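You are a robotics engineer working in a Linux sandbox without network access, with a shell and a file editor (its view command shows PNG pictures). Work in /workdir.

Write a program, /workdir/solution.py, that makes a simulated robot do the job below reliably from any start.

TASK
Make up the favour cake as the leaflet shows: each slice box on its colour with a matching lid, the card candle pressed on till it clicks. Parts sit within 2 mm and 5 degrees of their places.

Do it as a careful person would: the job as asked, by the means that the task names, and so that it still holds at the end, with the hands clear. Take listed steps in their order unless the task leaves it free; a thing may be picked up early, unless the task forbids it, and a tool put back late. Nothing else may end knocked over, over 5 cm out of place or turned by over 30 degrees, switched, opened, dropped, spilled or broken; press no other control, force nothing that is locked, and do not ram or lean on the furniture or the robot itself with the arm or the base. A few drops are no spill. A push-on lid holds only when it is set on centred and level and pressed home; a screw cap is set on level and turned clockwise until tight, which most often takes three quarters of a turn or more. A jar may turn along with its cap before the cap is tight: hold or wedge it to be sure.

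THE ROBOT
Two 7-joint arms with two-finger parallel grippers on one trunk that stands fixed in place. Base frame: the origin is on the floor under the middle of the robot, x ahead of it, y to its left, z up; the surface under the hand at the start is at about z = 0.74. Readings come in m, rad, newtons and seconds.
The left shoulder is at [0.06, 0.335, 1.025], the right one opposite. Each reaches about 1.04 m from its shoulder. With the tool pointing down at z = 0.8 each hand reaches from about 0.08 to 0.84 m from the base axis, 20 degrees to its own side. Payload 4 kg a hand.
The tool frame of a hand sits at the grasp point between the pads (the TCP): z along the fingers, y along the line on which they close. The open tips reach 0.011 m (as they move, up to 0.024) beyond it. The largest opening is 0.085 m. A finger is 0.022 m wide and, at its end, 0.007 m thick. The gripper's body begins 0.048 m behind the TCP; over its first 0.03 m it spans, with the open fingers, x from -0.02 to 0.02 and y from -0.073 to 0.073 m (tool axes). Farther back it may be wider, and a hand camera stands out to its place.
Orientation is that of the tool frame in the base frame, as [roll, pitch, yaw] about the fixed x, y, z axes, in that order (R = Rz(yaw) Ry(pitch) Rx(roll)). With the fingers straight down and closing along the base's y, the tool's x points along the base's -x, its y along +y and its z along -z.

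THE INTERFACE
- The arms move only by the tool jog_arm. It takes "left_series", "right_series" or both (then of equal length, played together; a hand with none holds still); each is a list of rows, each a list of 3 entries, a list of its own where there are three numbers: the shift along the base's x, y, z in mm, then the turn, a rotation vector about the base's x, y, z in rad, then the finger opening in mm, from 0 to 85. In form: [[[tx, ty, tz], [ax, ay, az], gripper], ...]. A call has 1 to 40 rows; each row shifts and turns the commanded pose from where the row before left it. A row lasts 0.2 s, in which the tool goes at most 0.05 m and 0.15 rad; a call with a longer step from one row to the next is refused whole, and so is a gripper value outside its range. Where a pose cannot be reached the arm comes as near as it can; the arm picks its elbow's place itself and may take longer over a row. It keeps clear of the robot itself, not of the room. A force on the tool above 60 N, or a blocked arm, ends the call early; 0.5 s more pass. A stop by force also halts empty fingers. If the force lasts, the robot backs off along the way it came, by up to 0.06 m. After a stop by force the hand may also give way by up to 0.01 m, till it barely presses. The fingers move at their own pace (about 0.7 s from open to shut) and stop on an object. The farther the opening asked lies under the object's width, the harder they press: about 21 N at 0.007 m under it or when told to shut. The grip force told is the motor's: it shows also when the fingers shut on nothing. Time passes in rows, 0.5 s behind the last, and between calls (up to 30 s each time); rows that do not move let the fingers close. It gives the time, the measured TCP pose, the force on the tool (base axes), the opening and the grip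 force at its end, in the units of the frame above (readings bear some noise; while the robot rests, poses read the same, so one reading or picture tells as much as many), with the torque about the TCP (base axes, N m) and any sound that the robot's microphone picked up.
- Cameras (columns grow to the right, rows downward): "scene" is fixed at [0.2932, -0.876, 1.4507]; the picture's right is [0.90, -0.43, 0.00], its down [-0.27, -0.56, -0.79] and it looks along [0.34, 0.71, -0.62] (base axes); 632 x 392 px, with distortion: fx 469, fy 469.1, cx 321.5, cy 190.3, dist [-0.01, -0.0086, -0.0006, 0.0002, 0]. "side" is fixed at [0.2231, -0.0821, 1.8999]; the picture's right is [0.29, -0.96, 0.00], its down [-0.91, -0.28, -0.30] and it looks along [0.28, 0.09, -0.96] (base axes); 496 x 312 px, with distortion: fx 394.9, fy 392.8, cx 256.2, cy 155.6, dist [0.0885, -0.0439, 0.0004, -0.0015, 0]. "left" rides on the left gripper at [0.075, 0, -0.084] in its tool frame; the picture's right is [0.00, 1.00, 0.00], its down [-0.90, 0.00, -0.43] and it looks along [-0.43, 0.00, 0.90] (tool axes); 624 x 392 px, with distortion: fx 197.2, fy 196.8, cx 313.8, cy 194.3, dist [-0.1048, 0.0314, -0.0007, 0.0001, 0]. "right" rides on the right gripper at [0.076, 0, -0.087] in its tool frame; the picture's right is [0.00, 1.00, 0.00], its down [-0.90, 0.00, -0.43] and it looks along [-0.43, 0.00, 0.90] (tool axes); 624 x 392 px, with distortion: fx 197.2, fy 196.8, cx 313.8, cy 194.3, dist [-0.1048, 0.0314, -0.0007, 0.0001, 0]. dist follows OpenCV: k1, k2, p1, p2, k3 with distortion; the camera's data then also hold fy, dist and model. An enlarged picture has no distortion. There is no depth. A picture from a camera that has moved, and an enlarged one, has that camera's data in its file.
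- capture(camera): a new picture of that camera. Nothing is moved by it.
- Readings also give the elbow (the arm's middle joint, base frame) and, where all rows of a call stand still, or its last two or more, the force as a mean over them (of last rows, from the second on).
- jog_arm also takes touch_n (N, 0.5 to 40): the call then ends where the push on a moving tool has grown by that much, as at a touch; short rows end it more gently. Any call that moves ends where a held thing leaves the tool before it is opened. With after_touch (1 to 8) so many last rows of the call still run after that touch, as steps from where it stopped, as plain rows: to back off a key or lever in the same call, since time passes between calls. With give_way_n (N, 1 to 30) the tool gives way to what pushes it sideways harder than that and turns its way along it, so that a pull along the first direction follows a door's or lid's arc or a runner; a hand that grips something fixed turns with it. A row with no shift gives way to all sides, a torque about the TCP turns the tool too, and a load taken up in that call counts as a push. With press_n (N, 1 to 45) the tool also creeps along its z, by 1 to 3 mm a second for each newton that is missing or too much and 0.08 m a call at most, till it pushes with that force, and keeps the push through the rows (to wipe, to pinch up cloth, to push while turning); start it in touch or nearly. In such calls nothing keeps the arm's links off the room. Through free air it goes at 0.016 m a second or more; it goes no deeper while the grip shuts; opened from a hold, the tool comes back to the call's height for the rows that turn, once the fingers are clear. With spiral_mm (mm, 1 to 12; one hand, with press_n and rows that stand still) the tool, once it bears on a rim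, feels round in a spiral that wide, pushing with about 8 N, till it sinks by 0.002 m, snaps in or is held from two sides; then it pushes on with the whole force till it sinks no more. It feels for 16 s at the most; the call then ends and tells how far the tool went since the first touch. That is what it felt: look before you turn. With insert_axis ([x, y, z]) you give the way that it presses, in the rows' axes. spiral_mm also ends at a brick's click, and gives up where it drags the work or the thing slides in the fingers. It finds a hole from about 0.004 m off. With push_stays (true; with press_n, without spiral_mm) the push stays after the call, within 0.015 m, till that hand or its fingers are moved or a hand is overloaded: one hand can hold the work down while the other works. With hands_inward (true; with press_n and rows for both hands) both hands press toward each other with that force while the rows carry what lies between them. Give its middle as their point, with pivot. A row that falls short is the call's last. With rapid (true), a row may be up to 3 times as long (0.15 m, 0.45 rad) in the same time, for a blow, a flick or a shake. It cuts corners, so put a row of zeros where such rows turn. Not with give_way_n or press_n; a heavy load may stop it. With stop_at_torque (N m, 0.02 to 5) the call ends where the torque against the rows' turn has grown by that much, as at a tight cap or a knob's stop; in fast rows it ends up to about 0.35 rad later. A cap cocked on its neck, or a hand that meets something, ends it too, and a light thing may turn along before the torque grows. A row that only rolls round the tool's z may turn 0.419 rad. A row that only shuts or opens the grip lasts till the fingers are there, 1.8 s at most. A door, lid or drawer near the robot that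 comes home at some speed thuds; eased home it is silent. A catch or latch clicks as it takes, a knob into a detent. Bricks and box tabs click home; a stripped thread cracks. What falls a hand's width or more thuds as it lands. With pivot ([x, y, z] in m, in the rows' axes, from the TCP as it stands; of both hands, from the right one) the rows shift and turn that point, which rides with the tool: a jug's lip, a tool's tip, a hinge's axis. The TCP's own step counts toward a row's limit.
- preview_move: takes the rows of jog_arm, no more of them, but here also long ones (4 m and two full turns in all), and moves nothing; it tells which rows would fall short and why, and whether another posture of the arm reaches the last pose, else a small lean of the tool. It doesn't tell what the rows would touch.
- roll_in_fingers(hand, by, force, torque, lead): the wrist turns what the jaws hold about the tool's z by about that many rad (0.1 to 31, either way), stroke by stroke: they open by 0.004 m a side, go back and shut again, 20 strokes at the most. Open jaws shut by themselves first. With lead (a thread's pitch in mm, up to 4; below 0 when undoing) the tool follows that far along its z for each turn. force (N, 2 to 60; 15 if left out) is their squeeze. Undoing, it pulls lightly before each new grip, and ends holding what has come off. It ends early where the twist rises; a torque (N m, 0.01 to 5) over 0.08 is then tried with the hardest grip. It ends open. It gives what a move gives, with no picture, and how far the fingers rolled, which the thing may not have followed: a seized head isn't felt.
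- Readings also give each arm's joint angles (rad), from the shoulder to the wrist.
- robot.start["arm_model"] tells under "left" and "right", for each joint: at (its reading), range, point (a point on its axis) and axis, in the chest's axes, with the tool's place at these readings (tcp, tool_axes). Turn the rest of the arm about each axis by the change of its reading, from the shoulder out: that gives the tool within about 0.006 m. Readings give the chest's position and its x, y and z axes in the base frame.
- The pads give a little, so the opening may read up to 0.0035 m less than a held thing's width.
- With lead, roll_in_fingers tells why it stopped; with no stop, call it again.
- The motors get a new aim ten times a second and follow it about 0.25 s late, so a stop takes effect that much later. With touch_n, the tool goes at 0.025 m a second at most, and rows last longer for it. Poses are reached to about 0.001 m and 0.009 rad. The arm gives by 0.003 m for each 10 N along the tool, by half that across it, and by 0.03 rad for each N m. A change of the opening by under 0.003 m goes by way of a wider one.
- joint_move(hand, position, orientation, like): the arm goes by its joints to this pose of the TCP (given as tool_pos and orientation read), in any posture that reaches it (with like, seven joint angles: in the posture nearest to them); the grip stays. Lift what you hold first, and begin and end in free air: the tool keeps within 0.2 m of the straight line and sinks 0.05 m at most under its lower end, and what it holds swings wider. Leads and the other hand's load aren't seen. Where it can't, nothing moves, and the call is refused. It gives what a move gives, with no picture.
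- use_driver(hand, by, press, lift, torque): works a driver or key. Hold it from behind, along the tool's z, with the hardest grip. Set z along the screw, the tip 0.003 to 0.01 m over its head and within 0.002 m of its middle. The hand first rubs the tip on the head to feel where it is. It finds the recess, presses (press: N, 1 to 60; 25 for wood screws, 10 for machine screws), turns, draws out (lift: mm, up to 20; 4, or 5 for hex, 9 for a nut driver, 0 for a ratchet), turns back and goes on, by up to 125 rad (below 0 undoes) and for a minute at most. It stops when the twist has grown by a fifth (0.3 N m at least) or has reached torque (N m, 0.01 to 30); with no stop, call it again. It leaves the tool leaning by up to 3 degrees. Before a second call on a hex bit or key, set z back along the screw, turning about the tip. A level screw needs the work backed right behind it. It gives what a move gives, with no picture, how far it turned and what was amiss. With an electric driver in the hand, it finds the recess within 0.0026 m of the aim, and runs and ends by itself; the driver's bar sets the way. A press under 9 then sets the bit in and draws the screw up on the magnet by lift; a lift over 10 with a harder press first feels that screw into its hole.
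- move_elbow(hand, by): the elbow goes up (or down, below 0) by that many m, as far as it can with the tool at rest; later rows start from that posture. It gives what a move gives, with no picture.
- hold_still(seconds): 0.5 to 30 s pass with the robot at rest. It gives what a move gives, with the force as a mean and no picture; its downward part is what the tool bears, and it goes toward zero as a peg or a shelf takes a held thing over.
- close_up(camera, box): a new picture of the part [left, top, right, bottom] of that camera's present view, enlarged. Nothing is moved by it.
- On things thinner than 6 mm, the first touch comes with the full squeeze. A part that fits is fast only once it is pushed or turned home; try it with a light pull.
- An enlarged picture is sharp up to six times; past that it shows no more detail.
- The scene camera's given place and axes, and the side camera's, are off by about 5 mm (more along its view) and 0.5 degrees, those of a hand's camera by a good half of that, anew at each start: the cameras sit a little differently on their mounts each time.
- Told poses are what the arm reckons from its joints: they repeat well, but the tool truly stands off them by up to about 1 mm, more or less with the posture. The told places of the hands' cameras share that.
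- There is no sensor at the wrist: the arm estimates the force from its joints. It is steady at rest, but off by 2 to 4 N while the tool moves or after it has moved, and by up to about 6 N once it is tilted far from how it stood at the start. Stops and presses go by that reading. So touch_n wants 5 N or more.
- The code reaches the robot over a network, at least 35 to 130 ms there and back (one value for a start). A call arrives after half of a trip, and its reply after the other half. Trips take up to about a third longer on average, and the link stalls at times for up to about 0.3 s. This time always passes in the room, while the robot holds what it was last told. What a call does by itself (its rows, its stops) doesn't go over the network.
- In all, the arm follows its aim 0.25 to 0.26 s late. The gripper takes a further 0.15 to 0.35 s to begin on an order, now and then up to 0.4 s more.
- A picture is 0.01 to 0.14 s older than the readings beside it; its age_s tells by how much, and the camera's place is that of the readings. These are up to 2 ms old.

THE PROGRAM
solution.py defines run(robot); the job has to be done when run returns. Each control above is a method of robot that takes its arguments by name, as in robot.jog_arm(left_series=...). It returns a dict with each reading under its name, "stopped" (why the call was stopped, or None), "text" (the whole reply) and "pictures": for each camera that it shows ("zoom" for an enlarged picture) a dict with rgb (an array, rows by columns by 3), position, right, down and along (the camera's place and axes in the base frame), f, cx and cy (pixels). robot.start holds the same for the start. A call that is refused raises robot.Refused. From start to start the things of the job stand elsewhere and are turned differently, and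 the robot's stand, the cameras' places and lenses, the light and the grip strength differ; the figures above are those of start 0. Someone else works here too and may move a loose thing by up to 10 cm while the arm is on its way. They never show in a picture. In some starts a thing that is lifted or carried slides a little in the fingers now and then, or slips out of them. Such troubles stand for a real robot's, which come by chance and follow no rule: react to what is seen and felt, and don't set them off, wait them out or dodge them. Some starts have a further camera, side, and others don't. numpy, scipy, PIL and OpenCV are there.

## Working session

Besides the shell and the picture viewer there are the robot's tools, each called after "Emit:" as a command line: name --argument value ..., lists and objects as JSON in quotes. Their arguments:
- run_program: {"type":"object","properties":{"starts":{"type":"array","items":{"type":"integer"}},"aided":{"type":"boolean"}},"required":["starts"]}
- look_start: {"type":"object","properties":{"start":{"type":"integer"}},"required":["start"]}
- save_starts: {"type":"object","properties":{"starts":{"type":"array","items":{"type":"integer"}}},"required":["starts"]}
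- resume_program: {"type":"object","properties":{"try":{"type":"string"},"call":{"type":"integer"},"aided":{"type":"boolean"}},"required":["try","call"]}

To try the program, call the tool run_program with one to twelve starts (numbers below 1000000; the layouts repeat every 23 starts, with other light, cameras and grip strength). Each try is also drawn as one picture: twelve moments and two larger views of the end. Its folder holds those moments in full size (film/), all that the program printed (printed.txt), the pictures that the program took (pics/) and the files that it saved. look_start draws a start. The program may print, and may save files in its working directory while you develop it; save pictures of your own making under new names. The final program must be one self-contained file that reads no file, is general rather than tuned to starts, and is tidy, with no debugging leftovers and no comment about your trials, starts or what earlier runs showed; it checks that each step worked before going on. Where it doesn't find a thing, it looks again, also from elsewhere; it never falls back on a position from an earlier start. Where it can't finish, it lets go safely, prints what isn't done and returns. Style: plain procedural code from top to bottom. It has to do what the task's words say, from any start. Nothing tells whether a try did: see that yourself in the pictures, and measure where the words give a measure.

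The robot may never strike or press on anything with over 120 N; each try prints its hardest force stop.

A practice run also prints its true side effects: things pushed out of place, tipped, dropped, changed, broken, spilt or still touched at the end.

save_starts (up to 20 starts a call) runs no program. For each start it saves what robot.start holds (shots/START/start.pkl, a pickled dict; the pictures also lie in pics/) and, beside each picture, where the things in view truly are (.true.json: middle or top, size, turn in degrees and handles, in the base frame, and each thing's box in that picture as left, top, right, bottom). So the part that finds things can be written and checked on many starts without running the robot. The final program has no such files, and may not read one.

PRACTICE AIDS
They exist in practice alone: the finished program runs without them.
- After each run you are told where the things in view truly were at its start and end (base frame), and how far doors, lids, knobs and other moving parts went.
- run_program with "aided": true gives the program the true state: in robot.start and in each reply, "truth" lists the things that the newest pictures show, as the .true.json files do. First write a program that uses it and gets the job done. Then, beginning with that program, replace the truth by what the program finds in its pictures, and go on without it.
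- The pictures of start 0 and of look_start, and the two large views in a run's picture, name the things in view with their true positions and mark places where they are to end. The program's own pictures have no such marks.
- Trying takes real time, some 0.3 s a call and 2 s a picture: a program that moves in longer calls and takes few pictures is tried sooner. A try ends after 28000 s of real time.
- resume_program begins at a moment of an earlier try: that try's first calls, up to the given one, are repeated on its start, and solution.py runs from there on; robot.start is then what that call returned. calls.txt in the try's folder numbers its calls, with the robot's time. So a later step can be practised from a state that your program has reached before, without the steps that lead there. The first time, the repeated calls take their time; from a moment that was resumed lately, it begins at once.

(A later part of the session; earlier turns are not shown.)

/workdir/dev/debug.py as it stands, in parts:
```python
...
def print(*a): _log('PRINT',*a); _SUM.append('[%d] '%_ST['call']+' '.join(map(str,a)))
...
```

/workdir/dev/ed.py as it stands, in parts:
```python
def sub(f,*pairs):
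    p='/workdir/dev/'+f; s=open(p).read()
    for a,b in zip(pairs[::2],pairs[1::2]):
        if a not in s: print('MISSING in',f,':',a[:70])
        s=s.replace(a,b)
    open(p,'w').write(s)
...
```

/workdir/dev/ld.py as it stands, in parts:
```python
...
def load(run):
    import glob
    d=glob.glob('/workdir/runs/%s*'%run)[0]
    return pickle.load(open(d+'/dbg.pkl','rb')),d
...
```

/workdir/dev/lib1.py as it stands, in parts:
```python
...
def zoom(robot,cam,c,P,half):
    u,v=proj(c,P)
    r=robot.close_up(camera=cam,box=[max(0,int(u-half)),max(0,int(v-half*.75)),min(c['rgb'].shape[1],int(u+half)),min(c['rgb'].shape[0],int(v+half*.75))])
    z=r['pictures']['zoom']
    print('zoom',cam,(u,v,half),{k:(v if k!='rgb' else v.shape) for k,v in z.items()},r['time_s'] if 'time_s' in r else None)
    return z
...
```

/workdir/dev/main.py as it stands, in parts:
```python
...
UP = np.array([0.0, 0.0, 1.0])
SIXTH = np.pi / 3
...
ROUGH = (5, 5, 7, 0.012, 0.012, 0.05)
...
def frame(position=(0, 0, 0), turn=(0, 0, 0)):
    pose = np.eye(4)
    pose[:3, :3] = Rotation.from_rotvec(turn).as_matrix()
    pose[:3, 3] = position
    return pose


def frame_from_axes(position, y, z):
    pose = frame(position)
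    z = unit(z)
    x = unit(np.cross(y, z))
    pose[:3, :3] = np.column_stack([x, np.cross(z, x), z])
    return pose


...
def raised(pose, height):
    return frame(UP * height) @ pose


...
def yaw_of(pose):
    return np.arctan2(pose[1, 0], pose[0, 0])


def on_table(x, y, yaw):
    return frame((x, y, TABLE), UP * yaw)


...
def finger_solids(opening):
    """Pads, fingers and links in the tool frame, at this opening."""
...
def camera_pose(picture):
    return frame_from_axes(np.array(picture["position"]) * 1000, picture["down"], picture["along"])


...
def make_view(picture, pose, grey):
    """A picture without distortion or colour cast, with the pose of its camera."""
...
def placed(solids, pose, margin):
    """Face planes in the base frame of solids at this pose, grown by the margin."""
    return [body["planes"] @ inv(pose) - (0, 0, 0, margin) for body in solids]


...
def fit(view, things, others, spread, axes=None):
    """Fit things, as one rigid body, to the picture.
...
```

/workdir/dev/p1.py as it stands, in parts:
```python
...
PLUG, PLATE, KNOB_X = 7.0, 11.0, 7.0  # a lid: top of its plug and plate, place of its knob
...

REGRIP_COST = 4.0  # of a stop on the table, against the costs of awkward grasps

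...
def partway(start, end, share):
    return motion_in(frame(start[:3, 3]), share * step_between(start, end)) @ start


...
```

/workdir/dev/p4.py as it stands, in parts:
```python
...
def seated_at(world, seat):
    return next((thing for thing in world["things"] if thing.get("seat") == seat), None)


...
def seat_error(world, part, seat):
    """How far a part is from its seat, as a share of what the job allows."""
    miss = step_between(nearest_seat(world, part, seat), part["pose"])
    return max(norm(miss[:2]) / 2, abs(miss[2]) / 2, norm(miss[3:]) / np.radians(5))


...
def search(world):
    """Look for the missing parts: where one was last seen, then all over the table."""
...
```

```bash
cd /workdir && sed -n 1150,1683p solution.py
```

```text
def grasps_from_below(depth, slants):
    """An overturned slice is taken from tip to back, leaning so that it can be turned over."""
    grasps = []
    for slant in slants:
        axes = frame(turn=(0, slant, 0)) @ frame((-8 * slant, 0, depth + 26 * abs(slant)))
        for lean in np.radians((-52, -45, 45, 52)):
            corner = frame(turn=(lean, 0, 0)) @ frame((0, -11 * np.sign(lean), -20))
            grasps += [(axes @ corner @ frame(turn=UP * roll), 1 + abs(slant))
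                       for roll in (np.pi / 2, -np.pi / 2)]
    return grasps


@cache
def grasps_of(kind):
    fallen = {"box": grasps_on_side() + grasps_from_below(20, [0]),
              "lid": grasps_from_below(6, [0, -0.3, 0.3, -0.5, 0.5]), "candle": []}
    poses, costs = zip(*grasps_from_above(kind), *fallen[kind])
    return np.array(poses), np.array(costs)


def opening_for(kind, grasp):
    """How wide the fingers are opened on their way to a grasp."""
    tip_to_back, rim_to_floor = grasp[2, 2] > 0.5, abs(grasp[2, 1]) > 0.7
    return 18 + (56 if tip_to_back else 45 if rim_to_floor else HELD_WIDTH[kind])


@cache
def closing_hand(opening):
    """Points all over the open hand, and all along the way that its fingers go in closing."""
    ends = zip(finger_solids(opening)[:4], finger_solids(opening - 18))
    ways = [solid(wide["corners"], shut["corners"]) for wide, shut in ends]
    return np.vstack([hand_skin(opening), skin(ways, 4.0)])


def grasp_room(world, part, pose, grasp):
    """The room for the hand at this grasp of a part that is at this pose."""
    points = moved(pose @ grasp, closing_hand(opening_for(part["kind"], grasp)))
    return clearance(points, besides(world, part))


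def effort(hand, poses):
    """The arm's strain, counting a tool that is tilted by over 66 degrees as out of reach."""
    return strain(hand, poses) + 100 * (poses[..., 2, 2] > -0.4)


def best_grasp(world, part, source, targets):
    """The cheapest (cost, hand, grasp, target) that takes the part from source to a target."""
    grasps, costs = grasps_of(part["kind"])
    for tried in part.get("tried", []):
        costs = costs + 1.5 * ((grasps[:, :3, :3] * tried[:3, :3]).sum((1, 2)) > 2.7)
    tips = np.array([(x, y, TCP_TO_TIP, 1) for x in (-11, 11) for y in (-17, 17)])
    in_table = (source @ grasps @ tips.T)[:, 2].min(1) < TABLE
    options = []
    for hand in SIDE:
        taking = costs + effort(hand, source @ grasps) + 100 * in_table
        for target in targets:
            total = taking + effort(hand, target @ grasps) + 0.4 * (hand != world["active"])
            options += [(total[i], hand, i, target) for i in np.flatnonzero(total < 100)]
    best, at_source = (np.inf, None, None, None), {}
    for cost, hand, i, target in sorted(options, key=lambda option: option[0]):
        if cost >= best[0]:
            break
        if i not in at_source:
            at_source[i] = grasp_room(world, part, source, grasps[i])
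        if at_source[i] > 1 and cost + (8 - at_source[i]) / 5 < best[0]:
            room = min(8.0, at_source[i], grasp_room(world, part, target, grasps[i]))
            cost += (8 - room) / 5 + 2 * (room < 2.5)
            if room > 1 and cost < best[0]:
                best = (cost, hand, grasps[i], target)
    return best


def seated_at(world, seat):
    return next((thing for thing in world["things"] if thing.get("seat") == seat), None)


def seat_poses(world, seat):
    """The poses in which a part sits at this seat, given as (kind, pocket)."""
    kind, pocket = seat
    board = world["board"]["pose"]
    if kind == "candle":
        return [board @ frame(PEG_FOOT["board"] * UP, UP * k * np.pi / 12) for k in range(24)]
    if kind == "lid":
        return [seated_at(world, ("box", pocket))["pose"] @ frame(UP * (45 - PLUG))]
    return [board @ frame(turn=UP * pocket * SIXTH) @ frame((45.5, 0, 6))]


def rests_after(kind, pose):
    """The ways to set down a part that was taken from this pose.

    An overturned slice is stood on a corner, past its balance, to settle right side up.
    """
    if kind == "candle" and pose[2, 2] < 0.5:
        return [resting_on(kind, -pose[2, :3] * (1, 1, 0))]
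    rests = [np.eye(4)]
    if pose[2, 2] < -0.5:
        rests += [resting_on(kind, (0, side, -0.37)) for side in (-1, 1)]
    elif kind == "box" and pose[2, 2] < 0.5:
        rests.append(max(resting_poses(kind), key=lambda rest: rest[2, :3] @ pose[2, :3]))
    return rests


def table_stops(world, part, source):
    """Poses on the bare table, among the things, for a part that was taken from this pose."""
    used = ConvexHull(world["used"]).equations
    spots = np.mgrid[400:720:20, -460:461:20].reshape(2, -1).T
    spots = spots[(spots @ used[:, :2].T + used[:, 2]).max(1) < 0]
    radius = {"board": 105, "candle": 70, "box": 45, "lid": 45, "block": 45}
    room = np.min([norm(spots - thing["pose"][:2, 3], axis=1) - radius[thing["kind"]]
                   for thing in besides(world, part) if thing["kind"] in radius], axis=0)
    cost = norm(spots - part["pose"][:2, 3], axis=1) / 3 + abs(spots[:, 0] - 560)
    cost += 10 * np.maximum(0, 75 - room)
    chosen = []
    for spot in spots[room > 50][cost[room > 50].argsort()]:
        if all(norm(spot - other) > 120 for other in chosen):
            chosen.append(spot)
    return [on_table(*spot, k * np.pi / 6) @ rest
            for rest in rests_after(part["kind"], source) for spot in chosen[:5] for k in range(12)]


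def plan_transfer(world, part, seat):
    """The cheapest (cost, hand, grasp, target, stop) that brings a part toward its seat.

    stop is a pose on the table at which the grip is changed, or None for the direct way.
    """
    seats = seat_poses(world, seat)
    best = best_grasp(world, part, part["pose"], seats) + (None,)
    if best[0] > REGRIP_COST + (6 if part["kind"] == "candle" else 1):
        stops = table_stops(world, part, part["pose"])
        upright = [stop for stop in stops if stop[2, 2] > 0.9]
        for stop in stops:
            cost, hand, grasp, _ = best_grasp(world, part, part["pose"], [stop])
            cost += REGRIP_COST + distance_between(stop, part["pose"]) / 500
            if cost < best[0] and stop[2, 2] < 0.9 and upright:
                cost += REGRIP_COST + 2 + best_grasp(world, part, stop, upright)[0]
            elif cost < best[0]:
                cost += best_grasp(world, part, stop, seats)[0]
            if cost < best[0]:
                best = (cost, hand, grasp, None, stop)
    return best


# ---------------------------------------------------------------- handling a part

def backed_off(pose, height):
    """The tool drawn back along its fingers until it is about this much higher."""
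    return pose @ frame(-UP * height / max(0.7, -pose[2, 2]))


def grip(world, part, hand, grasp):
    """Look at the part from just above, and close the fingers on it."""
    above = backed_off(part["pose"] @ grasp, 50)
    travel(world, hand, above, opening_for(part["kind"], grasp))
    view = look(world, hand, corners_of([part], 12))
    seen = likeliest(view, lookalikes(part), besides(world, part), LEVEL, ASKEW)
    if not seen:
        forget(world, part)
        raise RuntimeError("the %s is no longer where it was" % name_of(part))
    turn = norm(step_between(part["pose"], seen["pose"])[3:])
    part["pose"] = seen["pose"]
    if turn > 0.5 or grasp_room(world, part, part["pose"], grasp) < -0.5:
        raise RuntimeError("the %s lies otherwise than it seemed to" % name_of(part))
    part["tried"] = part.get("tried", []) + [grasp]
    goal = part["pose"] @ grasp
    straight(world, hand, backed_off(goal, 45))
    arrived = straight(world, hand, goal, 5.0, touch_n=8)
    if not arrived and distance_between(world["tool"][hand], goal) > 3:
        straight(world, hand, above)
        raise RuntimeError("the fingers met something on their way to the %s" % name_of(part))
    set_opening(world, hand, 0)
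    world.update(held=part, in_hand=inv(grasp), taken_from=part["pose"])
    check_held(world, hand)


def pick_up(world, part, hand, grasp):
    """Grip and lift the part, and see whether it hangs lower than it was gripped."""
    grip(world, part, hand, grasp)
    straight(world, hand, raised(world["tool"][hand], 36), 6.0)
    world["clicked"] = False
    check_held(world, hand)
    view = look(world, hand, corners_of([part], 20))
    guesses = [dict(part, pose=raised(part["pose"], -slide)) for slide in range(0, 30, 6)]
    seen = likeliest(view, guesses, besides(world, part), LEVEL)
    if seen and part["pose"][2, 3] - seen["pose"][2, 3] > 5:
        world["in_hand"] = inv(world["tool"][hand]) @ seen["pose"]


def measure_in_hand(world, hand, view):
    """See how the part sits in the fingers by now: it can slide and turn between the pads."""
    part, tool = world["held"], world["tool"][hand]
    check_held(world, hand)
    across = np.cross(tool[:3, 1], part["pose"][:3, 2] - 0.01 * tool[:3, 2])
    pads = frame_from_axes(moved(tool, 12 * UP), tool[:3, 1], np.cross(across, tool[:3, 1]))
    seen = refit(world, view, [part], (2, 0.6, 2, 0.006, 0.045, 0.045), 0.55, pads)
    world["in_hand"] = inv(tool) @ part["pose"]
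    return seen


def measure_cake(world, view):
    if not refit(world, view, cake(world), (1.5, 1.5, 1, 0.004, 0.004, 0.012), 0.5):
        world["cake_in_doubt"] = True
        raise RuntimeError("the board is not where it was")


def nearest_seat(world, part, seat):
    """The part's seat; for the round candle, turned as the candle is."""
    pose = seat_poses(world, seat)[0]
    if part["kind"] == "candle":
        pose = pose @ frame(turn=UP * yaw_of(inv(pose) @ part["pose"]))
    return pose


def look_at_seat(world, hand, seat):
    """A view of the held part and its seat, in which the cake is measured anew."""
    part = world["held"]
    check_held(world, hand)
    seated = dict(part, pose=nearest_seat(world, part, seat))
    middle = moved(world["board"]["pose"], at_height(hexagon(60), 20 if seat[0] == "box" else 50))
    view = look(world, hand, np.vstack([corners_of([part, seated], 8), middle]))
    measure_cake(world, view)
    return view


def beside_cake(world, hand, above):
    """The tool pose nearest to this one from which no other part shows behind the held lid."""
    others, mount = besides(world, world["held"]), world["cameras"][hand]["mount"]
    parts = bodies([thing for thing in others if thing["kind"] in HELD_WIDTH], 0)
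    outline = at_height(np.linspace(wedge(-3), np.roll(wedge(-3), 1, 0), 5).reshape(-1, 2), PLATE)
    options = []
    for distance in range(30, 140, 15):
        for shift in at_height(polygon(distance, 12), 0):
            pose = frame(shift) @ above
            view = {"pose": pose @ mount, "lens": np.eye(3), "fingers": []}
            behind = onto_plane(view, project(view, moved(pose @ world["in_hand"], outline)), TABLE)
            clutter = hidden(view, behind, parts).sum()
            options.append((distance + 15 * clutter + 10 * strain(hand, pose), pose))
    points = carried_skin(world, hand)
    free = (pose for _, pose in sorted(options, key=lambda option: option[0])
            if clearance(moved(pose, points), others) > 13)
    return next(free, above)


def let_go(world, hand, gap=12):
    """Open the fingers a little and draw them back along their own length."""
    set_opening(world, hand, min(85.0, width_of(world, hand) + gap))
    world["held"] = None
    straight(world, hand, backed_off(world["tool"][hand], 42), 15.0)


def set_down(world, hand, stop):
    """Put the held part down on the table."""
    part = world["held"]
    travel(world, hand, raised(stop, 56) @ inv(world["in_hand"]))
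    measure_in_hand(world, hand, look(world, hand, corners_of([part], 12)))
    straight(world, hand, raised(stop, 50) @ inv(world["in_hand"]))
    straight(world, hand, raised(stop, -1) @ inv(world["in_hand"]), 4.0, touch_n=7)
    check_held(world, hand)
    let_go(world, hand, 18)
    if 0.1 < stop[2, 2] < 0.9:
        forget(world, part)


def put_aside(world, hand):
    """Free the hand of a part that could not be seated."""
    part, grasp = world["held"], inv(world["in_hand"])
    stops = [stop for stop in table_stops(world, part, world["taken_from"])
             if effort(hand, stop @ grasp) < 100 and grasp_room(world, part, stop, grasp) > 1]
    costs = [effort(hand, stop @ grasp) + distance_between(stop, part["pose"]) / 200
             for stop in stops]
    set_down(world, hand, stops[np.argmin(costs)] if stops else world["taken_from"])


def insert(world, hand, seat, target):
    """Carry the held part to its seat and lower it in until it bears there."""
    part, kind = world["held"], seat[0]
    clear, lip, slack = {"box": (58, 14, 6), "lid": (24, PLUG, 4), "candle": (52, 12, 8)}[kind]
    goal = target @ inv(world["in_hand"])
    for nudge in at_height(np.vstack([np.zeros((2, 2)), polygon(0.9, 3)]), 0):
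        above = raised(goal, clear)
        travel(world, hand, beside_cake(world, hand, above) if kind == "lid" else above)
        view = look_at_seat(world, hand, seat)
        if not measure_in_hand(world, hand, view):
            raise RuntimeError("the %s cannot be made out in the fingers" % name_of(part))
        goal = nearest_seat(world, part, seat) @ inv(world["in_hand"])
        travel(world, hand, raised(goal, clear))
        if not straight(world, hand, raised(goal, lip + 5), 5.0, touch_n=8):
            check_held(world, hand)
            continue
        view = look_at_seat(world, hand, seat)
        if kind != "lid":
            measure_in_hand(world, hand, view)
        goal = frame(nudge) @ nearest_seat(world, part, seat) @ inv(world["in_hand"])
        straight(world, hand, raised(goal, lip + 2))
        inward = unit((SHOULDER[hand] - goal[:3, 3]) * (1, 1, 0))
        straight(world, hand, frame(ARM_GIVE * inward) @ raised(goal, -3), 1.5, touch_n=6)
        check_held(world, hand)
        if (world["tool"][hand] - goal)[2, 3] < slack or kind == "candle" and world["clicked"]:
            return
        straight(world, hand, raised(goal, lip + 5), 3.0)
    raise RuntimeError("the %s does not go in" % name_of(part))


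def press_candle(world, hand):
    """Press the held candle down on the peg, ever harder, till it clicks."""
    goal = raised(world["commanded"][hand], -15)
    for force in (10, 16, 24, 34):
        if not world["clicked"]:
            straight(world, hand, goal, 1.0, touch_n=force)
            check_held(world, hand)


def seat_error(world, part, seat):
    """How far a part is from its seat, as a share of what the job allows."""
    miss = step_between(nearest_seat(world, part, seat), part["pose"])
    return max(norm(miss[:2]) / 2, abs(miss[2]) / 2, norm(miss[3:]) / np.radians(5))


def sits_right(world, hand, part, seat):
    """Look at a part that has been let go, if need be from other sides too."""
    for roll in (None, 1.2, -1.2):
        if roll is not None:
            go_to_see(world, hand, part["pose"][:3, 3], 210, roll)
        view = look(world, hand, corners_of([part, world["board"]]))
        measure_cake(world, view)
        seen = refit(world, view, [part], (1, 1, 1, 0.02, 0.02, 0.02), 0.6)
        if seen and seat_error(world, part, seat) < 0.95:
            return True
    if not seen and not world["clicked"]:
        forget(world, part)
    return False


def check_seated(world, hand, part, seat):
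    """Make a part that sits right a piece of the cake."""
    if not sits_right(world, hand, part, seat):
        raise RuntimeError("the %s does not sit right" % name_of(part))
    if part["kind"] == "candle" and not world["clicked"]:
        raise RuntimeError("the candle has not clicked")
    seated = nearest_seat(world, part, seat)
    offset = inv(seated) @ part["pose"]
    part.update(seat=seat, pose=seated @ frame(offset[:3, 3] * (1, 1, 0), UP * yaw_of(offset)))


# ---------------------------------------------------------------- the job

def hand_for(world, point):
    """The hand to look at a point with."""
    if world["active"] and abs(point[1]) < 150:
        return world["active"]
    return "left" if point[1] > 0 else "right"


def look_round(world, point, roll):
    """Look for the missing parts from above a point."""
    hand = hand_for(world, point)
    middle = np.r_[point[:2], TABLE + 25]
    go_to_see(world, hand, middle, 270, roll, (0.0 if roll is None else -0.3, 0.0, 1.0))
    if norm(middle - world["board"]["pose"][:3, 3]) < 180:
        refit(world, look(world, hand, corners_of(cake(world))), cake(world), LEVEL, 0.55)
    find_fallen(world, hand, look(world, hand, around(middle, 100)))
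    if missing(world):
        scan(world, hand, look(world, hand))


def search(world):
    """Look for the missing parts: where one was last seen, then all over the table."""
    last_seen, board = world["last_seen"], world["board"]["pose"][:3, 3]
    for roll in (None, 1.8, -1.8):
        if missing(world) and last_seen is not None:
            look_round(world, last_seen, roll)
    stations = [(hand, x, y, roll) for hand in SIDE for x, y, roll in
                ((640, 200, 1.6), (520, 380, -1.6), (480, 60, 1.6), (700, 400, -1.6),
                 (660, 60, -1.6), (600, 480, 1.6), (480, 250, 0.0))]
    focus = board if last_seen is None else last_seen
    stations.sort(key=lambda s: norm(focus[:2] - (s[1], (s[2] + 50 * s[3]) * SIDE[s[0]])))
    for hand, x, y, roll in stations:
        if missing(world):
            scan(world, hand, overview(world, hand, x, y, roll))
    for roll in (0.9, -0.9):
        if missing(world):
            look_round(world, board, roll)
    names = [name_of({"kind": kind, "colour": colour}) for kind, colour in missing(world)]
    if names:
        raise RuntimeError("not found: " + ", ".join(names))


def survey(world):
    """Find everything on the table, and calibrate both hand cameras."""
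    for hand in SIDE:
        park(world, hand)
    if world["board"] is None:
        find_board(world)
    for hand in ("right", "left"):
        if not world["cameras"][hand]["calibrated"]:
            calibrate(world, hand)
            for x, y, roll in ((640, 200, 1.6), (560, 340, -1.6)):
                scan(world, hand, overview(world, hand, x, y, roll))
    search(world)
    world["used"] = [thing["pose"][:2, 3] for thing in world["things"]]
    world["seats"] = leaflet_order(world)


def leaflet_order(world):
    """The seats in the leaflet's order: far boxes, near boxes, far lids, near lids, candle.

    The far half is the farther pink pocket with its two neighbours.
    """
    places = [seat_poses(world, ("box", pocket))[0][:3, 3] for pocket in range(6)]
    pink = max((k for k in range(6) if world["colours"][k] == "pink"), key=lambda k: places[k][0])
    far = [(pink + k) % 6 for k in (-1, 0, 1)]
    pockets = sorted(range(6), key=lambda k: (k not in far, -norm(places[k] - SHOULDER["left"])))
    return [(kind, pocket) for kind in ("box", "lid") for pocket in pockets] + [("candle", None)]


def wanted_at(world, seat):
    kind, pocket = seat
    return {"kind": kind, "colour": None if kind == "candle" else world["colours"][pocket]}


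def bring(world, part, seat, plan):
    """Carry out a plan: seat the part, or set it down for a change of grip."""
    cost, hand, grasp, target, stop = plan
    if cost == np.inf:
        forget(world, part)
        raise RuntimeError("the %s cannot be gripped as it lies" % name_of(part))
    if stop is not None:
        pick_up(world, part, hand, grasp)
        set_down(world, hand, stop)
        part["tried"].pop()
        return
    if part["kind"] == "candle" and seat_error(world, part, seat) < 3:
        grip(world, part, hand, grasp)
    else:
        pick_up(world, part, hand, grasp)
        insert(world, hand, seat, target)
    if part["kind"] == "candle":
        press_candle(world, hand)
    part["pose"] = nearest_seat(world, part, seat)
    let_go(world, hand)
    check_seated(world, hand, part, seat)


def fill(world, seat):
    """One attempt to bring the right part to a seat; one that has fallen is taken first."""
    search(world)
    wanted = wanted_at(world, seat)
    parts = [thing for thing in world["things"]
             if wanted.items() <= thing.items() and "seat" not in thing]
    for part in parts:
        if world["clicked"] if seat[0] == "candle" else seat_error(world, part, seat) < 0.95:
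            hand = hand_for(world, part["pose"][:3, 3])
            go_to_see(world, hand, part["pose"][:3, 3], 230)
            check_seated(world, hand, part, seat)
            return
    plans = [plan_transfer(world, part, seat) for part in parts]
    standing = [part["pose"][2, 2] > 0.997 and part["pose"][2, 3] < TABLE + 5 for part in parts]
    choice = np.argmin([plan[0] for plan in plans] + 50 * np.array(standing))
    bring(world, parts[choice], seat, plans[choice])


def recover(world):
    """After a setback, put down what is still held, and see where the cake stands."""
    hand = world["active"]
    if world["held"] and world["held"]["kind"] == "candle" and world["clicked"]:
        let_go(world, hand)
    elif world["held"]:
        world["cake_in_doubt"] = True
        put_aside(world, hand)
    if world["cake_in_doubt"]:
        middle = world["board"]["pose"][:3, 3]
        go_to_see(world, hand_for(world, middle), middle, 290)
        look_at_cake(world, world["active"])
        world["cake_in_doubt"] = False


def new_world(robot):
    world = {"robot": robot, "things": [], "board": None, "seats": None, "last_seen": None,
             "held": None, "active": None, "clicked": False, "cake_in_doubt": False,
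             "opening": {hand: 85 for hand in SIDE}, "cameras": {}}
    note(world, robot.start)
    world["commanded"] = dict(world["tool"])
    for hand in SIDE:
        picture = robot.start["pictures"][hand]
        view = make_view(picture, camera_pose(picture), 1)
        view["fingers"] = placed(finger_solids(85), world["tool"][hand], 3.0)
        world["cameras"][hand] = {
            "mount": inv(world["tool"][hand]) @ view["pose"], "error": np.eye(4),
            "lens": view["lens"], "dist": np.array(picture["dist"], float),
            "size": view["size"], "grey": table_grey(view), "calibrated": False}
    return world


def attempt(world, step, *arguments):
    """Carry out a step, and tell what went wrong if it fails."""
    try:
        step(world, *arguments)
    except (RuntimeError, world["robot"].Refused) as trouble:
        print("setback:", trouble)


def make_cake(world):
    for _ in range(3):
        if world["seats"] is None:
            attempt(world, survey)
    for seat in world["seats"] or []:
        for _ in range(12):
            if not seated_at(world, seat):
                attempt(world, recover)
            if not seated_at(world, seat) and not world["held"]:
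                attempt(world, fill, seat)
        if not seated_at(world, seat):
            return


def lower_and_let_go(world, hand):
    drop = corners_of([world["held"]])[:, 2].min() - TABLE
    straight(world, hand, raised(world["tool"][hand], -drop), 4.0, touch_n=7)
    let_go(world, hand)


def run(robot):
    world = new_world(robot)
    make_cake(world)
    attempt(world, recover)
    if world["held"]:
        attempt(world, lower_and_let_go, world["active"])
    if world["active"]:
        attempt(world, park, world["active"])
    if world["seats"] is None:
        print("not done: the board and all its parts could not be found")
        return
    unseated = [name_of(wanted_at(world, seat))
                for seat in world["seats"] if not seated_at(world, seat)]
    print("not done: " + ", ".join(unseated) if unseated else "the cake is made up")
```

```bash
cd /workdir && ls shots | tr '\n' ' '; ls shots/0 shots/0/pics; python3 - <<'E'
import json,glob
f=glob.glob('/workdir/shots/13/pics/*scene*true.json')
print(f); print(open(f[0]).read()[:900])
E
ls runs | tr '\n' ' '; nproc; cat dev/build.sh; cat dev/debug.py
```

```text
0 1 10 11 12 13 14 15 16 17 18 19 2 20 21 22 3 4 5 6 7 8 9 shots/0:
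pics
start.pkl

shots/0/pics:
000_left.json
000_left.png
000_left.true.json
000_right.json
000_right.png
000_right.true.json
000_scene.json
000_scene.png
000_scene.true.json
000_side.json
000_side.png
000_side.true.json
['/workdir/shots/13/pics/000_scene.true.json']
{"time_s": 0.0, "things": [{"name": "cake board", "centre": [0.482, 0.017, 0.754], "size": [0.204, 0.204, 0.028], "yaw": 95.0, "tilt": 0, "foot_top_z": [0.74, 0.768], "box": [347, 178, 446, 242]}, {"name": "pink slice box", "centre": [0.527, 0.225, 0.762], "size": [0.08, 0.058, 0.045], "yaw": 176.0, "tilt": 0, "foot_top_z": [0.74, 0.785], "box": [332, 237, 374, 284]}, {"name": "pink slice lid", "centre": [0.728, -0.228, 0.754], "size": [0.08, 0.058, 0.028], "yaw": -75.0, "tilt": 0, "foot_top_z": [0.74, 0.768], "box": [312, 121, 336, 140]}, {"name": "yellow slice box", "centre": [0.861, 0.378, 0.762], "size": [0.08, 0.058, 0.045], "yaw": 85.0, "tilt": 0, "foot_top_z": [0.74, 0.785], "box": [117, 256, 166, 305]}, {"name": "yellow slice lid", "centre": [0.702, -0.358, 0.754], "size": [0.08, 0.058, 0.028], "yaw": 101.0, "tilt": 0, "foot_top_z": [0.74, 0.768], "box": [338, 104, 361, 118]}, {"
003_start0 004_start0 005_start0 006_start0 007_start0 008_start0 009_start0 010_start0 011_start0 011_start1 011_start2 011_start3 012_start0 012_start1 012_start2 012_start3 012_start4 012_start5 013_start12 013_start13 013_start15 013_start16 013_start17 013_start20 013_start22 013_start6 013_start7 013_start8 013_start9 014_start10 014_start11 014_start12 014_start14 014_start15 014_start16 014_start17 014_start18 014_start19 014_start21 014_start22 014_start9 015_start23 015_start24 015_start25 015_start26 015_start27 015_start28 015_start29 015_start30 015_start31 015_start36 016_start29 017_start36 018_start31 019_start25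 020_start26 021_start26 022_start1012 022_start1013 022_start1014 022_start1015 022_start1016 022_start1017 022_start1018 022_start1019 022_start1020 022_start1021 022_start1022 022_start1023 023_start1024 023_start1025 023_start1026 023_start1027 023_start1028 023_start1029 023_start1030 023_start1031 023_start1032 023_start1033 023_start1034 024_start2012 024_start2013 024_start2014 024_start2015 024_start2016 024_start2017 024_start2018 024_start2019 024_start2020 024_start2021 024_start2022 024_start2023 025_start2001 025_start2002 025_start2003 025_start2004 025_start2005 025_start2006 025_start2007 025_start2008 025_start2009 025_start2010 025_start2011 026_start2010 027_start1033 027_start2006 027_start2010 027_start2017 028_start2010 029_start2002 029_start2010 029_start2013 030_start3013 030_start3014 030_start3015 030_start3016 030_start3017 030_start3018 030_start3019 030_start3020 030_start3021 030_start3022 030_start3023 030_start3024 031_start3025 031_start3026 031_start3027 031_start3028 031_start3029 031_start3030 031_start3031 031_start3032 031_start3033 031_start3034 031_start3035 031_start3036 2
#!/bin/bash
# build.sh [final | "[{'box':.6},{'lid':.6,'candle':1}]"]
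cd /workdir; cat dev/p1.py dev/p2.py dev/p3.py dev/p4.py > dev/main.py; cp dev/main.py solution.py
if [ "$1" != final ]; then cat dev/debug.py >> solution.py; [ -n "$1" ] && printf "DROP=$1\n_drops()\n" >> solution.py; fi
python3 -c "exec(open('dev/main.py').read())"


# ======== debug wrapper (not part of the final program)
import pickle as _pk, time as _time, builtins as _b, traceback as _tb
_LOG=open('log.txt','w'); _ST={'call':0,'t':0,'view':0}; _FITS=[]; _VIEWS={}; _SUM=[]; _CK={}
def _log(*a): _b.print('[%d %.0fs]'%(_ST['call'],_ST['t']),*a,file=_LOG,flush=True)
def print(*a): _log('PRINT',*a); _SUM.append('[%d] '%_ST['call']+' '.join(map(str,a)))
def _p(p): return None if p is None else (p[:3,3].round(1).tolist(),np.degrees(Rotation.from_matrix(p[:3,:3]).as_euler('xyz')).round(1).tolist())
class _R:
    def __init__(s,r): s.r=r; s.start=r.start; s.Refused=r.Refused
    def __getattr__(s,n):
        def f(**k):
            r=getattr(s.r,n)(**k); _ST['call']+=1; _ST['t']=r.get('time_s',_ST['t'])
            if n in('capture','close_up'):
                _ST['pic']=list(r['pictures'].values())[0]; _ST['truth']=r.get('truth'); return r
            h=k.get('hand') or ('left' if 'left_series' in k else 'right')
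            x=[l[:300] for l in r['text'].split('\n') if not l.startswith(('left_','right_','chest','time','left joints','right joints'))]
            _log('  .',n,h,len(k.get(h+'_series',[])),{a:b for a,b in k.items() if 'series' not in a and a!='hand'} or '',np.round(np.array(r[h+'_tool_pos'])*1000,1).tolist(),'F',r[h+'_contact_force'],'w',r[h+'_width'],r[h+'_grip_force'],'q',r[h+'_joint angles'][3:],('!! '+str(x)) if x else '')
            return r
        return f
def _wrap(name,before=None,after=None):
    g=globals()
    if name not in g: return
    o=g[name]
    def f(*a,**k):
        if before: before(*a,**k)
        t=_time.time(); r=o(*a,**k); t=_time.time()-t
        if after: after(r,*a,**k)
        if t>8 and name.startswith('plan'): _log('SLOW',name,round(t))
        return r
    g[name]=f
def _look(v,world,hand,*a,**k):
    v['id']=_ST['call']; pic=dict(_ST['pic']); pic['rgb']=cv2.imencode('.png',np.ascontiguousarray(pic['rgb']))[1]
    _VIEWS[v['id']]=dict(pic=pic,hand=hand,pose=v['pose'],grey=world['cameras'][hand]['grey'],fingers=v['fingers'],tool=world['tool'][hand],things=[dict(t) for t in world['things']],truth=_ST['truth'])
def _fit(r,v,things,others,spread,pivot=None):
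    if _ST.get('quiet'): return
    _FITS.append(dict(view=v.get('id'),things=[dict(t) for t in things],others=[dict(t) for t in others],spread=spread,pivot=pivot,result=r))
    _log('  fit#%d'%(len(_FITS)-1),things[0]['kind'],len(things),_p(r[0]@things[0]['pose']),'share %.2f'%r[1],'moved %.1f'%norm((r[0]@things[0]['pose']-things[0]['pose'])[:3,3]))
def _seated(r,world,hand,part,seat):
    _log('SEATED',r,seat,_p(inv(nearest_seat(world,part,seat))@part['pose']))
def _ck(world,*a):
    _log('FILL',*a); _CK[_ST['call']]=_pk.dumps({k:v for k,v in world.items() if k!='robot'})
_wrap('look',None,_look); _wrap('fit',None,_fit); _wrap('sits_right',None,_seated); _wrap('fill',_ck)
_wrap('calibrate',None,lambda r,w,h:_log('CAL',h,_p(w['cameras'][h]['error']),_p(w['board']['pose']),w['colours'],w['cameras'][h]['grey']))
_wrap('likeliest',lambda *a:_ST.update(quiet=1),lambda r,v,g,k,*sp:(_ST.update(quiet=0),_log('  likeliest',len(g),r and name_of(r)),r and fit(v,[r],k,(.1,.1,.1,.001,.001,.001))))
_wrap('least_squares',None,lambda r,*a,**k:_log('  residuals',r.fun.round(1).tolist()))
_wrap('find_leaflet',None,lambda r,*a:_log('LEAFLET',_p(r)))
_wrap('survey',None,lambda r,w:[_log('THING',t['kind'],t.get('colour'),_p(t['pose'])) for t in w['things']])
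_wrap('plan_transfer',None,lambda r,w,p,s:_log('PLAN',name_of(p),_p(p['pose']),round(r[0],2),r[1],'lean',r[2] is not None and round(np.degrees(np.arccos(min(1,-r[2][2,2])))),'to',_p(r[4])))
_wrap('pick_up',lambda w,p,h,g:_log('PICK',name_of(p),h,_p(p['pose'])),lambda r,w,p,h,g:norm((g@w['in_hand'])[:3,3])>.1 and print('SLID',name_of(p),_p(g@w['in_hand'])))
_wrap('measure_in_hand',lambda w,h,v:_ST.update(ih=w['in_hand']),lambda r,w,h,v:_log('INHAND change',_p(inv(_ST['ih'])@w['in_hand'])))
def _st(r,w,h,g,pace=0,**k):
    if w['held'] and pace==1.5: _log('DOWN',w['held']['kind'],'tool-goal',(w['tool'][h]-g)[:3,3].round(1)-(0,0,3),w['reading'][h+'_contact_force'])
_wrap('straight',None,_st)
_wrap('find_fallen',None,lambda r,w,h,v:_log('FALLEN view',v['id'],'missing',missing(w),w['things'][-1]['kind'],_p(w['things'][-1]['pose'])))
_run=run
def run(robot):
    t=_time.time()
    try: _run(_R(robot))
    except Exception: print(_tb.format_exc()[-700:])
    _pk.dump(dict(fits=_FITS,views=_VIEWS,ck=_CK),open('dbg.pkl','wb'))
    _b.print('\n'.join(_SUM)); _b.print('real %.0f s cpu %.0f s, %d pictures'%(_time.time()-t,_time.process_time(),len(_VIEWS)))

DROP=None
def _drops():
    g=globals(); o=g['play']; done=set()
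    def play(world,hand,poses,**k):
        h=world['held']
        if 'rng' not in _ST:
            _ST['rng']=np.random.default_rng(int(abs(world['robot'].start['left_tool_pos'][0]*1e4+world['robot'].start['pictures']['left']['f']*10))); _ST['mode']=DROP[_ST['rng'].integers(len(DROP))]
        key=sum('seat' in t for t in world['things'])
        if h and not k and len(poses)>8 and key not in done and norm((poses[-1]-poses[0])[:2,3])>60:
            done.add(key)
            if _ST['rng'].random()<_ST['mode'].get(h['kind'],0):
                n=int(_ST['rng'].integers(0,len(poses)-2)); poses=(poses+poses[-1:]*4)[:n+4]; previous=[world['commanded'][hand]]+poses[:-1]
                rows=[[s[:3].tolist(),s[3:].tolist(),0 if i<n else width_of(world,hand)+4] for i,s in enumerate(step_between(a,b) for a,b in zip(previous,poses))]
                rows+=[[[0,0,25],[0,0,0],rows[-1][2]]]*2
                note(world,world['robot'].jog_arm(**{hand+'_series':rows})); world['commanded'][hand]=world['tool'][hand]
                _log('TESTDROP',name_of(h),n); o(world,hand,[world['tool'][hand]]); return False
        return o(world,hand,poses,**k)
    g['play']=play

def _resume(blob):
    import base64
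    g=globals(); o=g['new_world']
    def new_world(robot):
        w=_pk.loads(base64.b64decode(blob)); w['robot']=robot
        return w
    g['new_world']=new_world
```

```bash
cd /workdir && cat > dev/endall.py <<'E'
# lid offsets from the board-ideal, from the last close-ups of each run; the frame is fixed on board+candle only
import json,glob,sys
exec(open('/workdir/dev/main.py').read())
def V(f):
    j=json.load(open(f[:-3]+'json')); j['rgb']=cv2.imread(f)[:,:,::-1]
    return make_view(j,camera_pose(j),1)
mount=frame_from_axes((75,0,-84),(-.9,0,-.43),(-.43,0,.9))
allr=[]
for d in sorted(sum([glob.glob('/workdir/runs/'+g) for g in sys.argv[1:]],[])):
    n=int(d.split('start')[1])%23
    t=[t for t in json.load(open('/workdir/shots/%d/pics/000_scene.true.json'%n))['things'] if t['name']=='cake board']
    if not t: print(d,'no truth'); continue
    t=t[0]; x,y,yaw=t['centre'][0]*1000,t['centre'][1]*1000,t['yaw']
    out=[]
    for f in sorted(glob.glob(d+'/pics/*zoom.png'))[-3:]:
        v=V(f); v['fingers']=placed(finger_solids(28),v['pose']@inv(mount),8)
        b={'kind':'board','pose':on_table(x,y,np.radians(yaw+90))}
        P=[frame(turn=UP*k*SIXTH)@frame((45.5,0,6)) for k in range(6)]
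        c=[b]+[{'kind':'box','pose':b['pose']@p} for p in P]+[{'kind':'lid','pose':b['pose']@p@frame(38*UP)} for p in P]
        can=[{'kind':'candle','pose':raised(b['pose'],h)} for h in (16,70)]
        m,s=fit(v,c,can,ROUGH)
        if s<.6: continue
        for t in c: t['pose']=m@t['pose']
        r=[]
        for t in c[7:]:
            m,s2=fit(v,[t],[o for o in c if o is not t]+can,(1,1,.1,.002,.002,.02))
            o=inv(t['pose'])@m@t['pose']
            r.append([o[0,3],o[1,3],np.degrees(yaw_of(o))] if s2>.6 else [np.nan]*3)
        out.append(r)
    if not out: print(d,'no fit'); continue
    import warnings; warnings.simplefilter('ignore')
    r=np.nanmedian(out,0); allr+=list(r)
    print(d[-14:],np.round(norm(r[:,:2],axis=1),1).tolist(),'worst',np.round(r[np.nanargmax(norm(r[:,:2],axis=1))],1))
a=np.array(allr); a=a[~np.isnan(a[:,0])]; e=norm(a[:,:2],axis=1)
print(len(a),'mean',a.mean(0).round(2),'sd',a.std(0).round(2),'top',np.sort(e)[::-1][:10].round(2))
E
time python3 dev/endall.py '031*'; python3 dev/endall.py '030*' '024*' '025*'
```

```text
/031_start3025 [0.2, 0.8, 0.1, nan, nan, nan] worst [ 0.3 -0.8 -0.1]
/031_start3026 [nan, 1.8, 0.1, 0.1, 0.6, nan] worst [-1.1 -1.4 -0.4]
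/031_start3027 [0.3, 0.2, 1.7, nan, nan, 1.4] worst [1.4 0.9 0.3]
/031_start3028 [0.2, 0.5, 0.2, nan, nan, nan] worst [-0.4 -0.3 -0.2]
/031_start3029 [0.8, nan, 0.4, 0.2, 0.2, 0.5] worst [ 0.7 -0.4 -0.3]
/031_start3030 [0.2, 0.1, nan, nan, 0.2, 0.1] worst [0.2 0.  0. ]
/031_start3031 [0.7, 0.5, nan, nan, 0.2, 0.4] worst [-0.   0.7  0.3]
/031_start3032 [nan, nan, 0.1, 0.2, 0.3, 1.6] worst [ 1.5  0.2 -0. ]
/031_start3033 [0.5, 0.1, 0.8, nan, nan, 0.4] worst [ 0.2 -0.8 -0.3]
/031_start3034 [0.1, 0.5, nan, nan, 0.9, 0.1] worst [-0.6 -0.8  0.4]
/031_start3035 [0.1, 1.1, 0.0, nan, nan, 0.3] worst [-0.1  1.1 -0.2]
/031_start3036 [0.1, 0.6, nan, nan, 0.5, 0.3] worst [-0.1 -0.6  0.2]
47 mean [ 0.04 -0.05 -0.04] sd [0.41 0.47 0.33] top [1.83 1.66 1.56 1.4  1.07 0.94 0.82 0.82 0.8  0.66]
/024_start2012 [0.1, 0.5, 0.4, nan, 0.4, 0.1] worst [-0.1 -0.5 -0. ]
/024_start2013 [0.2, 0.0, 0.2, nan, nan, nan] worst [ 0.1 -0.2  0.7]
/024_start2014 [nan, 0.5, 0.3, 0.2, 0.1, nan] worst [-0.2 -0.5  0.2]
/024_start2015 [0.2, 0.1, 0.3, nan, nan, 0.2] worst [ 0.3 -0.1  0.1]
/024_start2016 [0.1, 0.3, 0.1, nan, nan, nan] worst [ 0.2  0.1 -0.2]
/024_start2017 [0.5, nan, 1.2, 0.5, 0.1, 0.3] worst [ 0.7 -1.  -0.3]
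/024_start2018 [0.2, 0.7, nan, nan, 1.1, 0.1] worst [0.9 0.5 0.4]
/024_start2019 [0.4, 1.0, nan, nan, 0.3, 0.2] worst [-0.1  1.   0.1]
/024_start2020 [nan, nan, 1.3, 0.2, 0.5, 0.2] worst [ 1.   0.9 -0. ]
/024_start2021 [0.3, 0.2, 0.2, nan, nan, 0.7] worst [0.1 0.7 0.2]
/024_start2022 [0.1, 0.2, nan, nan, 0.1, 0.3] worst [-0.1 -0.3  0.5]
/024_start2023 [0.1, 0.4, 0.1, nan, nan, nan] worst [ 0.1  0.4 -0.4]
/025_start2001 [0.3, 0.3, nan, nan, 0.5, 0.3] worst [-0.1 -0.4  0.1]
/025_start2002 [0.0, 0.1, 0.6, nan, nan, 0.1] worst [ 0.5 -0.2  0.1]
/025_start2003 [0.4, 0.4, nan, nan, 0.1, 0.3] worst [ 0.3 -0.3  0.3]
/025_start2004 [0.1, 0.1, nan, nan, 0.5, 0.2] worst [-0.1 -0.5  0.2]
/025_start2005 [0.1, 0.2, 0.4, nan, nan, 0.2] worst [ 0.3 -0.2  0.6]
/025_start2006 [1.4, nan, 0.4, 0.1, 0.1, 0.1] worst [-0.5 -1.3 -0.4]
/025_start2007 [0.3, 0.6, nan, nan, 0.5, 0.2] worst [ 0.1  0.6 -0.1]
/025_start2008 [0.2, 1.6, nan, nan, 1.4, 0.2] worst [-0.   1.6  0.2]
/025_start2009 [0.2, 0.2, nan, nan, 0.2, 0.2] worst [-0.2 -0.1 -0. ]
/workdir/runs/025_start2010 no fit
/025_start2011 [0.2, 0.2, nan, nan, 0.1, 0.1] worst [ 0.1  0.2 -0.2]
/030_start3013 [0.0, 0.1, nan, nan, 0.5, 0.2] worst [ 0.3 -0.4 -0.6]
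/030_start3014 [0.2, 0.3, 0.9, nan, nan, 0.1] worst [ 0.3 -0.9  0.4]
/030_start3015 [0.1, 0.3, nan, nan, 0.3, 1.5] worst [0.8 1.3 0.1]
/030_start3016 [0.2, 0.6, nan, nan, 0.3, 0.6] worst [-0.1  0.6  0.4]
/030_start3017 [0.1, 0.3, 0.1, nan, nan, nan] worst [-0.3  0.   0.1]
/030_start3018 [0.3, nan, 0.6, 0.5, 0.5, 0.2] worst [ 0.1 -0.6  0.4]
/030_start3019 [0.2, 1.5, nan, nan, 0.1, 0.3] worst [ 0.6 -1.3 -0.5]
/030_start3020 [0.4, 0.5, nan, nan, nan, 0.3] worst [ 0.   0.5 -0.1]
/030_start3021 [0.2, 0.5, nan, nan, 0.3, 0.0] worst [-0.1 -0.5  0. ]
/030_start3022 [0.1, 0.1, nan, nan, 0.2, 0.7] worst [ 0.1 -0.7  0.1]
/030_start3023 [0.1, 0.5, nan, nan, 0.4, 0.3] worst [-0.1  0.5 -0.1]
/030_start3024 [0.3, 0.2, 0.5, nan, 0.3, 0.2] worst [ 0.3 -0.3 -0.2]
136 mean [ 0.04 -0.03  0.06] sd [0.24 0.39 0.3 ] top [1.58 1.54 1.47 1.4  1.38 1.33 1.16 1.07 1.03 0.92]
real	0m33.085s
user	0m57.750s
sys	0m0.371s
```

```bash
cd /workdir && grep -h SEATED runs/022*/log.txt runs/023*/log.txt | python3 -c "
import sys,re,ast,numpy as np
B=[];L=[];box={}
for l in sys.stdin:
    m=re.search(r'SEATED (\w+) (\(.*?\)) (.*)',l); s=ast.literal_eval(m[2]); p=ast.literal_eval(m[3])
    if m[1]!='True': print(l.strip()); continue
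    v=np.r_[p[0][:2],p[1][2]]
    if s[0]=='box': B.append(v); box[s[1]]=v
    if s[0]=='lid': L.append(np.r_[v,v+box[s[1]]])
B=np.array(B);L=np.array(L)
for n,a in (('box',B),('lid/box',L[:,:3]),('lid/board',L[:,3:])):
    e=np.linalg.norm(a[:,:2],axis=1); print(n,len(a),a.mean(0).round(2),a.std(0).round(2),a.min(0),a.max(0),np.sort(e)[::-1][:12].round(2))
"
```

```text
box 138 [-0.02  0.05  0.03] [0.28 0.29 0.17] [-0.8 -0.6 -0.3] [0.7 0.7 0.4] [0.89 0.86 0.78 0.76 0.73 0.73 0.72 0.71 0.71 0.71 0.67 0.64]
lid/box 138 [-0.01 -0.02 -0.02] [0.38 0.34 0.22] [-0.9 -0.8 -0.5] [0.9 0.9 0.5] [1.2  1.03 0.94 0.92 0.92 0.92 0.91 0.9  0.89 0.81 0.81 0.76]
lid/board 138 [-0.02  0.03  0.02] [0.51 0.47 0.27] [-1.1 -1.2 -0.5] [1.1 1.3 0.8] [1.42 1.36 1.3  1.3  1.28 1.28 1.25 1.24 1.21 1.21 1.14 1.14]
```

```bash
cd /workdir && grep -h SEATED runs/022*/log.txt runs/023*/log.txt runs/027*/log.txt runs/029*/log.txt runs/014*/log.txt | python3 -c "
import sys,re,ast,numpy as np
D={}
for l in sys.stdin:
    m=re.search(r'SEATED (\w+) (\(.*?\)) (.*)',l); s=ast.literal_eval(m[2]); p=ast.literal_eval(m[3])
    if m[1]!='True': print(l.strip()); continue
    D.setdefault(s[0],[]).append([np.hypot(*p[0][:2]),abs(p[0][2]),np.linalg.norm(p[1])])
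for k,a in D.items(): print(k,len(a)); print(np.sort(np.array(a),0)[::-1][:6].T.round(2))
"; grep -n "0\.95\|seat_error" dev/p4.py; grep -l "does not sit right" runs/*/printed.txt; cat dev/ed.py
```

```text
box 252
[[0.99 0.95 0.89 0.89 0.86 0.85]
 [0.7  0.7  0.6  0.6  0.6  0.5 ]
 [0.73 0.66 0.59 0.58 0.57 0.54]]
lid 252
[[1.2  1.13 1.03 1.02 1.   0.95]
 [1.1  1.1  1.1  0.9  0.9  0.9 ]
 [0.75 0.66 0.65 0.62 0.6  0.6 ]]
candle 42
[[0.95 0.85 0.67 0.63 0.61 0.58]
 [0.8  0.7  0.6  0.6  0.6  0.6 ]
 [0.85 0.63 0.54 0.5  0.42 0.36]]
357:def seat_error(world, part, seat):
371:        if seen and seat_error(world, part, seat) < 0.95:
476:    if part["kind"] == "candle" and seat_error(world, part, seat) < 3:
495:        if world["clicked"] if seat[0] == "candle" else seat_error(world, part, seat) < 0.95:
runs/012_start3/printed.txt
runs/012_start4/printed.txt
def sub(f,*pairs):
    p='/workdir/dev/'+f; s=open(p).read()
    for a,b in zip(pairs[::2],pairs[1::2]):
        if a not in s: print('MISSING in',f,':',a[:70])
        s=s.replace(a,b)
    open(p,'w').write(s)
def between(f,a,b,new):
    p='/workdir/dev/'+f; s=open(p).read()
    i=s.index(a); j=s.index(b,i) if b else len(s)
    open(p,'w').write(s[:i]+new+s[j:])
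```

```bash
cd /workdir && python3 - <<'E'
exec(open('dev/ed.py').read())
sub('p4.py',
'''    """The poses in which a part sits at this seat, given as (kind, pocket)."""
''','''    """The poses in which a part sits at this seat, given as (kind, pocket).

    A lid has play in its box, and uses it to halve the box's offset from the middle of the pocket.
    """
''',
'''    if kind == "lid":
        return [seated_at(world, ("box", pocket))["pose"] @ frame(UP * (45 - PLUG))]
    return [board @ frame(turn=UP * pocket * SIXTH) @ frame((45.5, 0, 6))]
''','''    in_pocket = board @ frame(turn=UP * pocket * SIXTH) @ frame((45.5, 0, 6))
    if kind == "lid":
        box = seated_at(world, ("box", pocket))["pose"]
        return [raised(partway(box, in_pocket, 0.5), 45 - PLUG)]
    return [in_pocket]
''',
'''        if seen and seat_error(world, part, seat) < 0.95:''','''        if seen and seat_error(world, part, seat) < GOOD:''',
'''seat_error(world, part, seat) < 0.95:''','''seat_error(world, part, seat) < GOOD:''')
sub('p1.py','''REGRIP_COST = 4.0 ''','''GOOD = 0.8  # the share of the allowed 2 mm and 5 degrees up to which a part is left as it sits
REGRIP_COST = 4.0 ''')
E
dev/build.sh final; diff solution.py dev/final_031.py; python3 -m pyflakes solution.py 2>&1 | head; awk 'length>100' solution.py; cp solution.py dev/final_032.py
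```

```text
43d42
< GOOD = 0.8  # the share of the allowed 2 mm and 5 degrees up to which a part is left as it sits
1228,1231c1227
<     """The poses in which a part sits at this seat, given as (kind, pocket).
< 
<     A lid has play in its box, and uses it to halve the box's offset from the middle of the pocket.
<     """
---
>     """The poses in which a part sits at this seat, given as (kind, pocket)."""
1236d1231
<     in_pocket = board @ frame(turn=UP * pocket * SIXTH) @ frame((45.5, 0, 6))
1238,1240c1233,1234
<         box = seated_at(world, ("box", pocket))["pose"]
<         return [raised(partway(box, in_pocket, 0.5), 45 - PLUG)]
<     return [in_pocket]
---
>         return [seated_at(world, ("box", pocket))["pose"] @ frame(UP * (45 - PLUG))]
>     return [board @ frame(turn=UP * pocket * SIXTH) @ frame((45.5, 0, 6))]
1481c1475
<         if seen and seat_error(world, part, seat) < GOOD:
---
>         if seen and seat_error(world, part, seat) < 0.95:
1605c1599
<         if world["clicked"] if seat[0] == "candle" else seat_error(world, part, seat) < GOOD:
---
>         if world["clicked"] if seat[0] == "candle" else seat_error(world, part, seat) < 0.95:
python3.13: No module named pyflakes
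```

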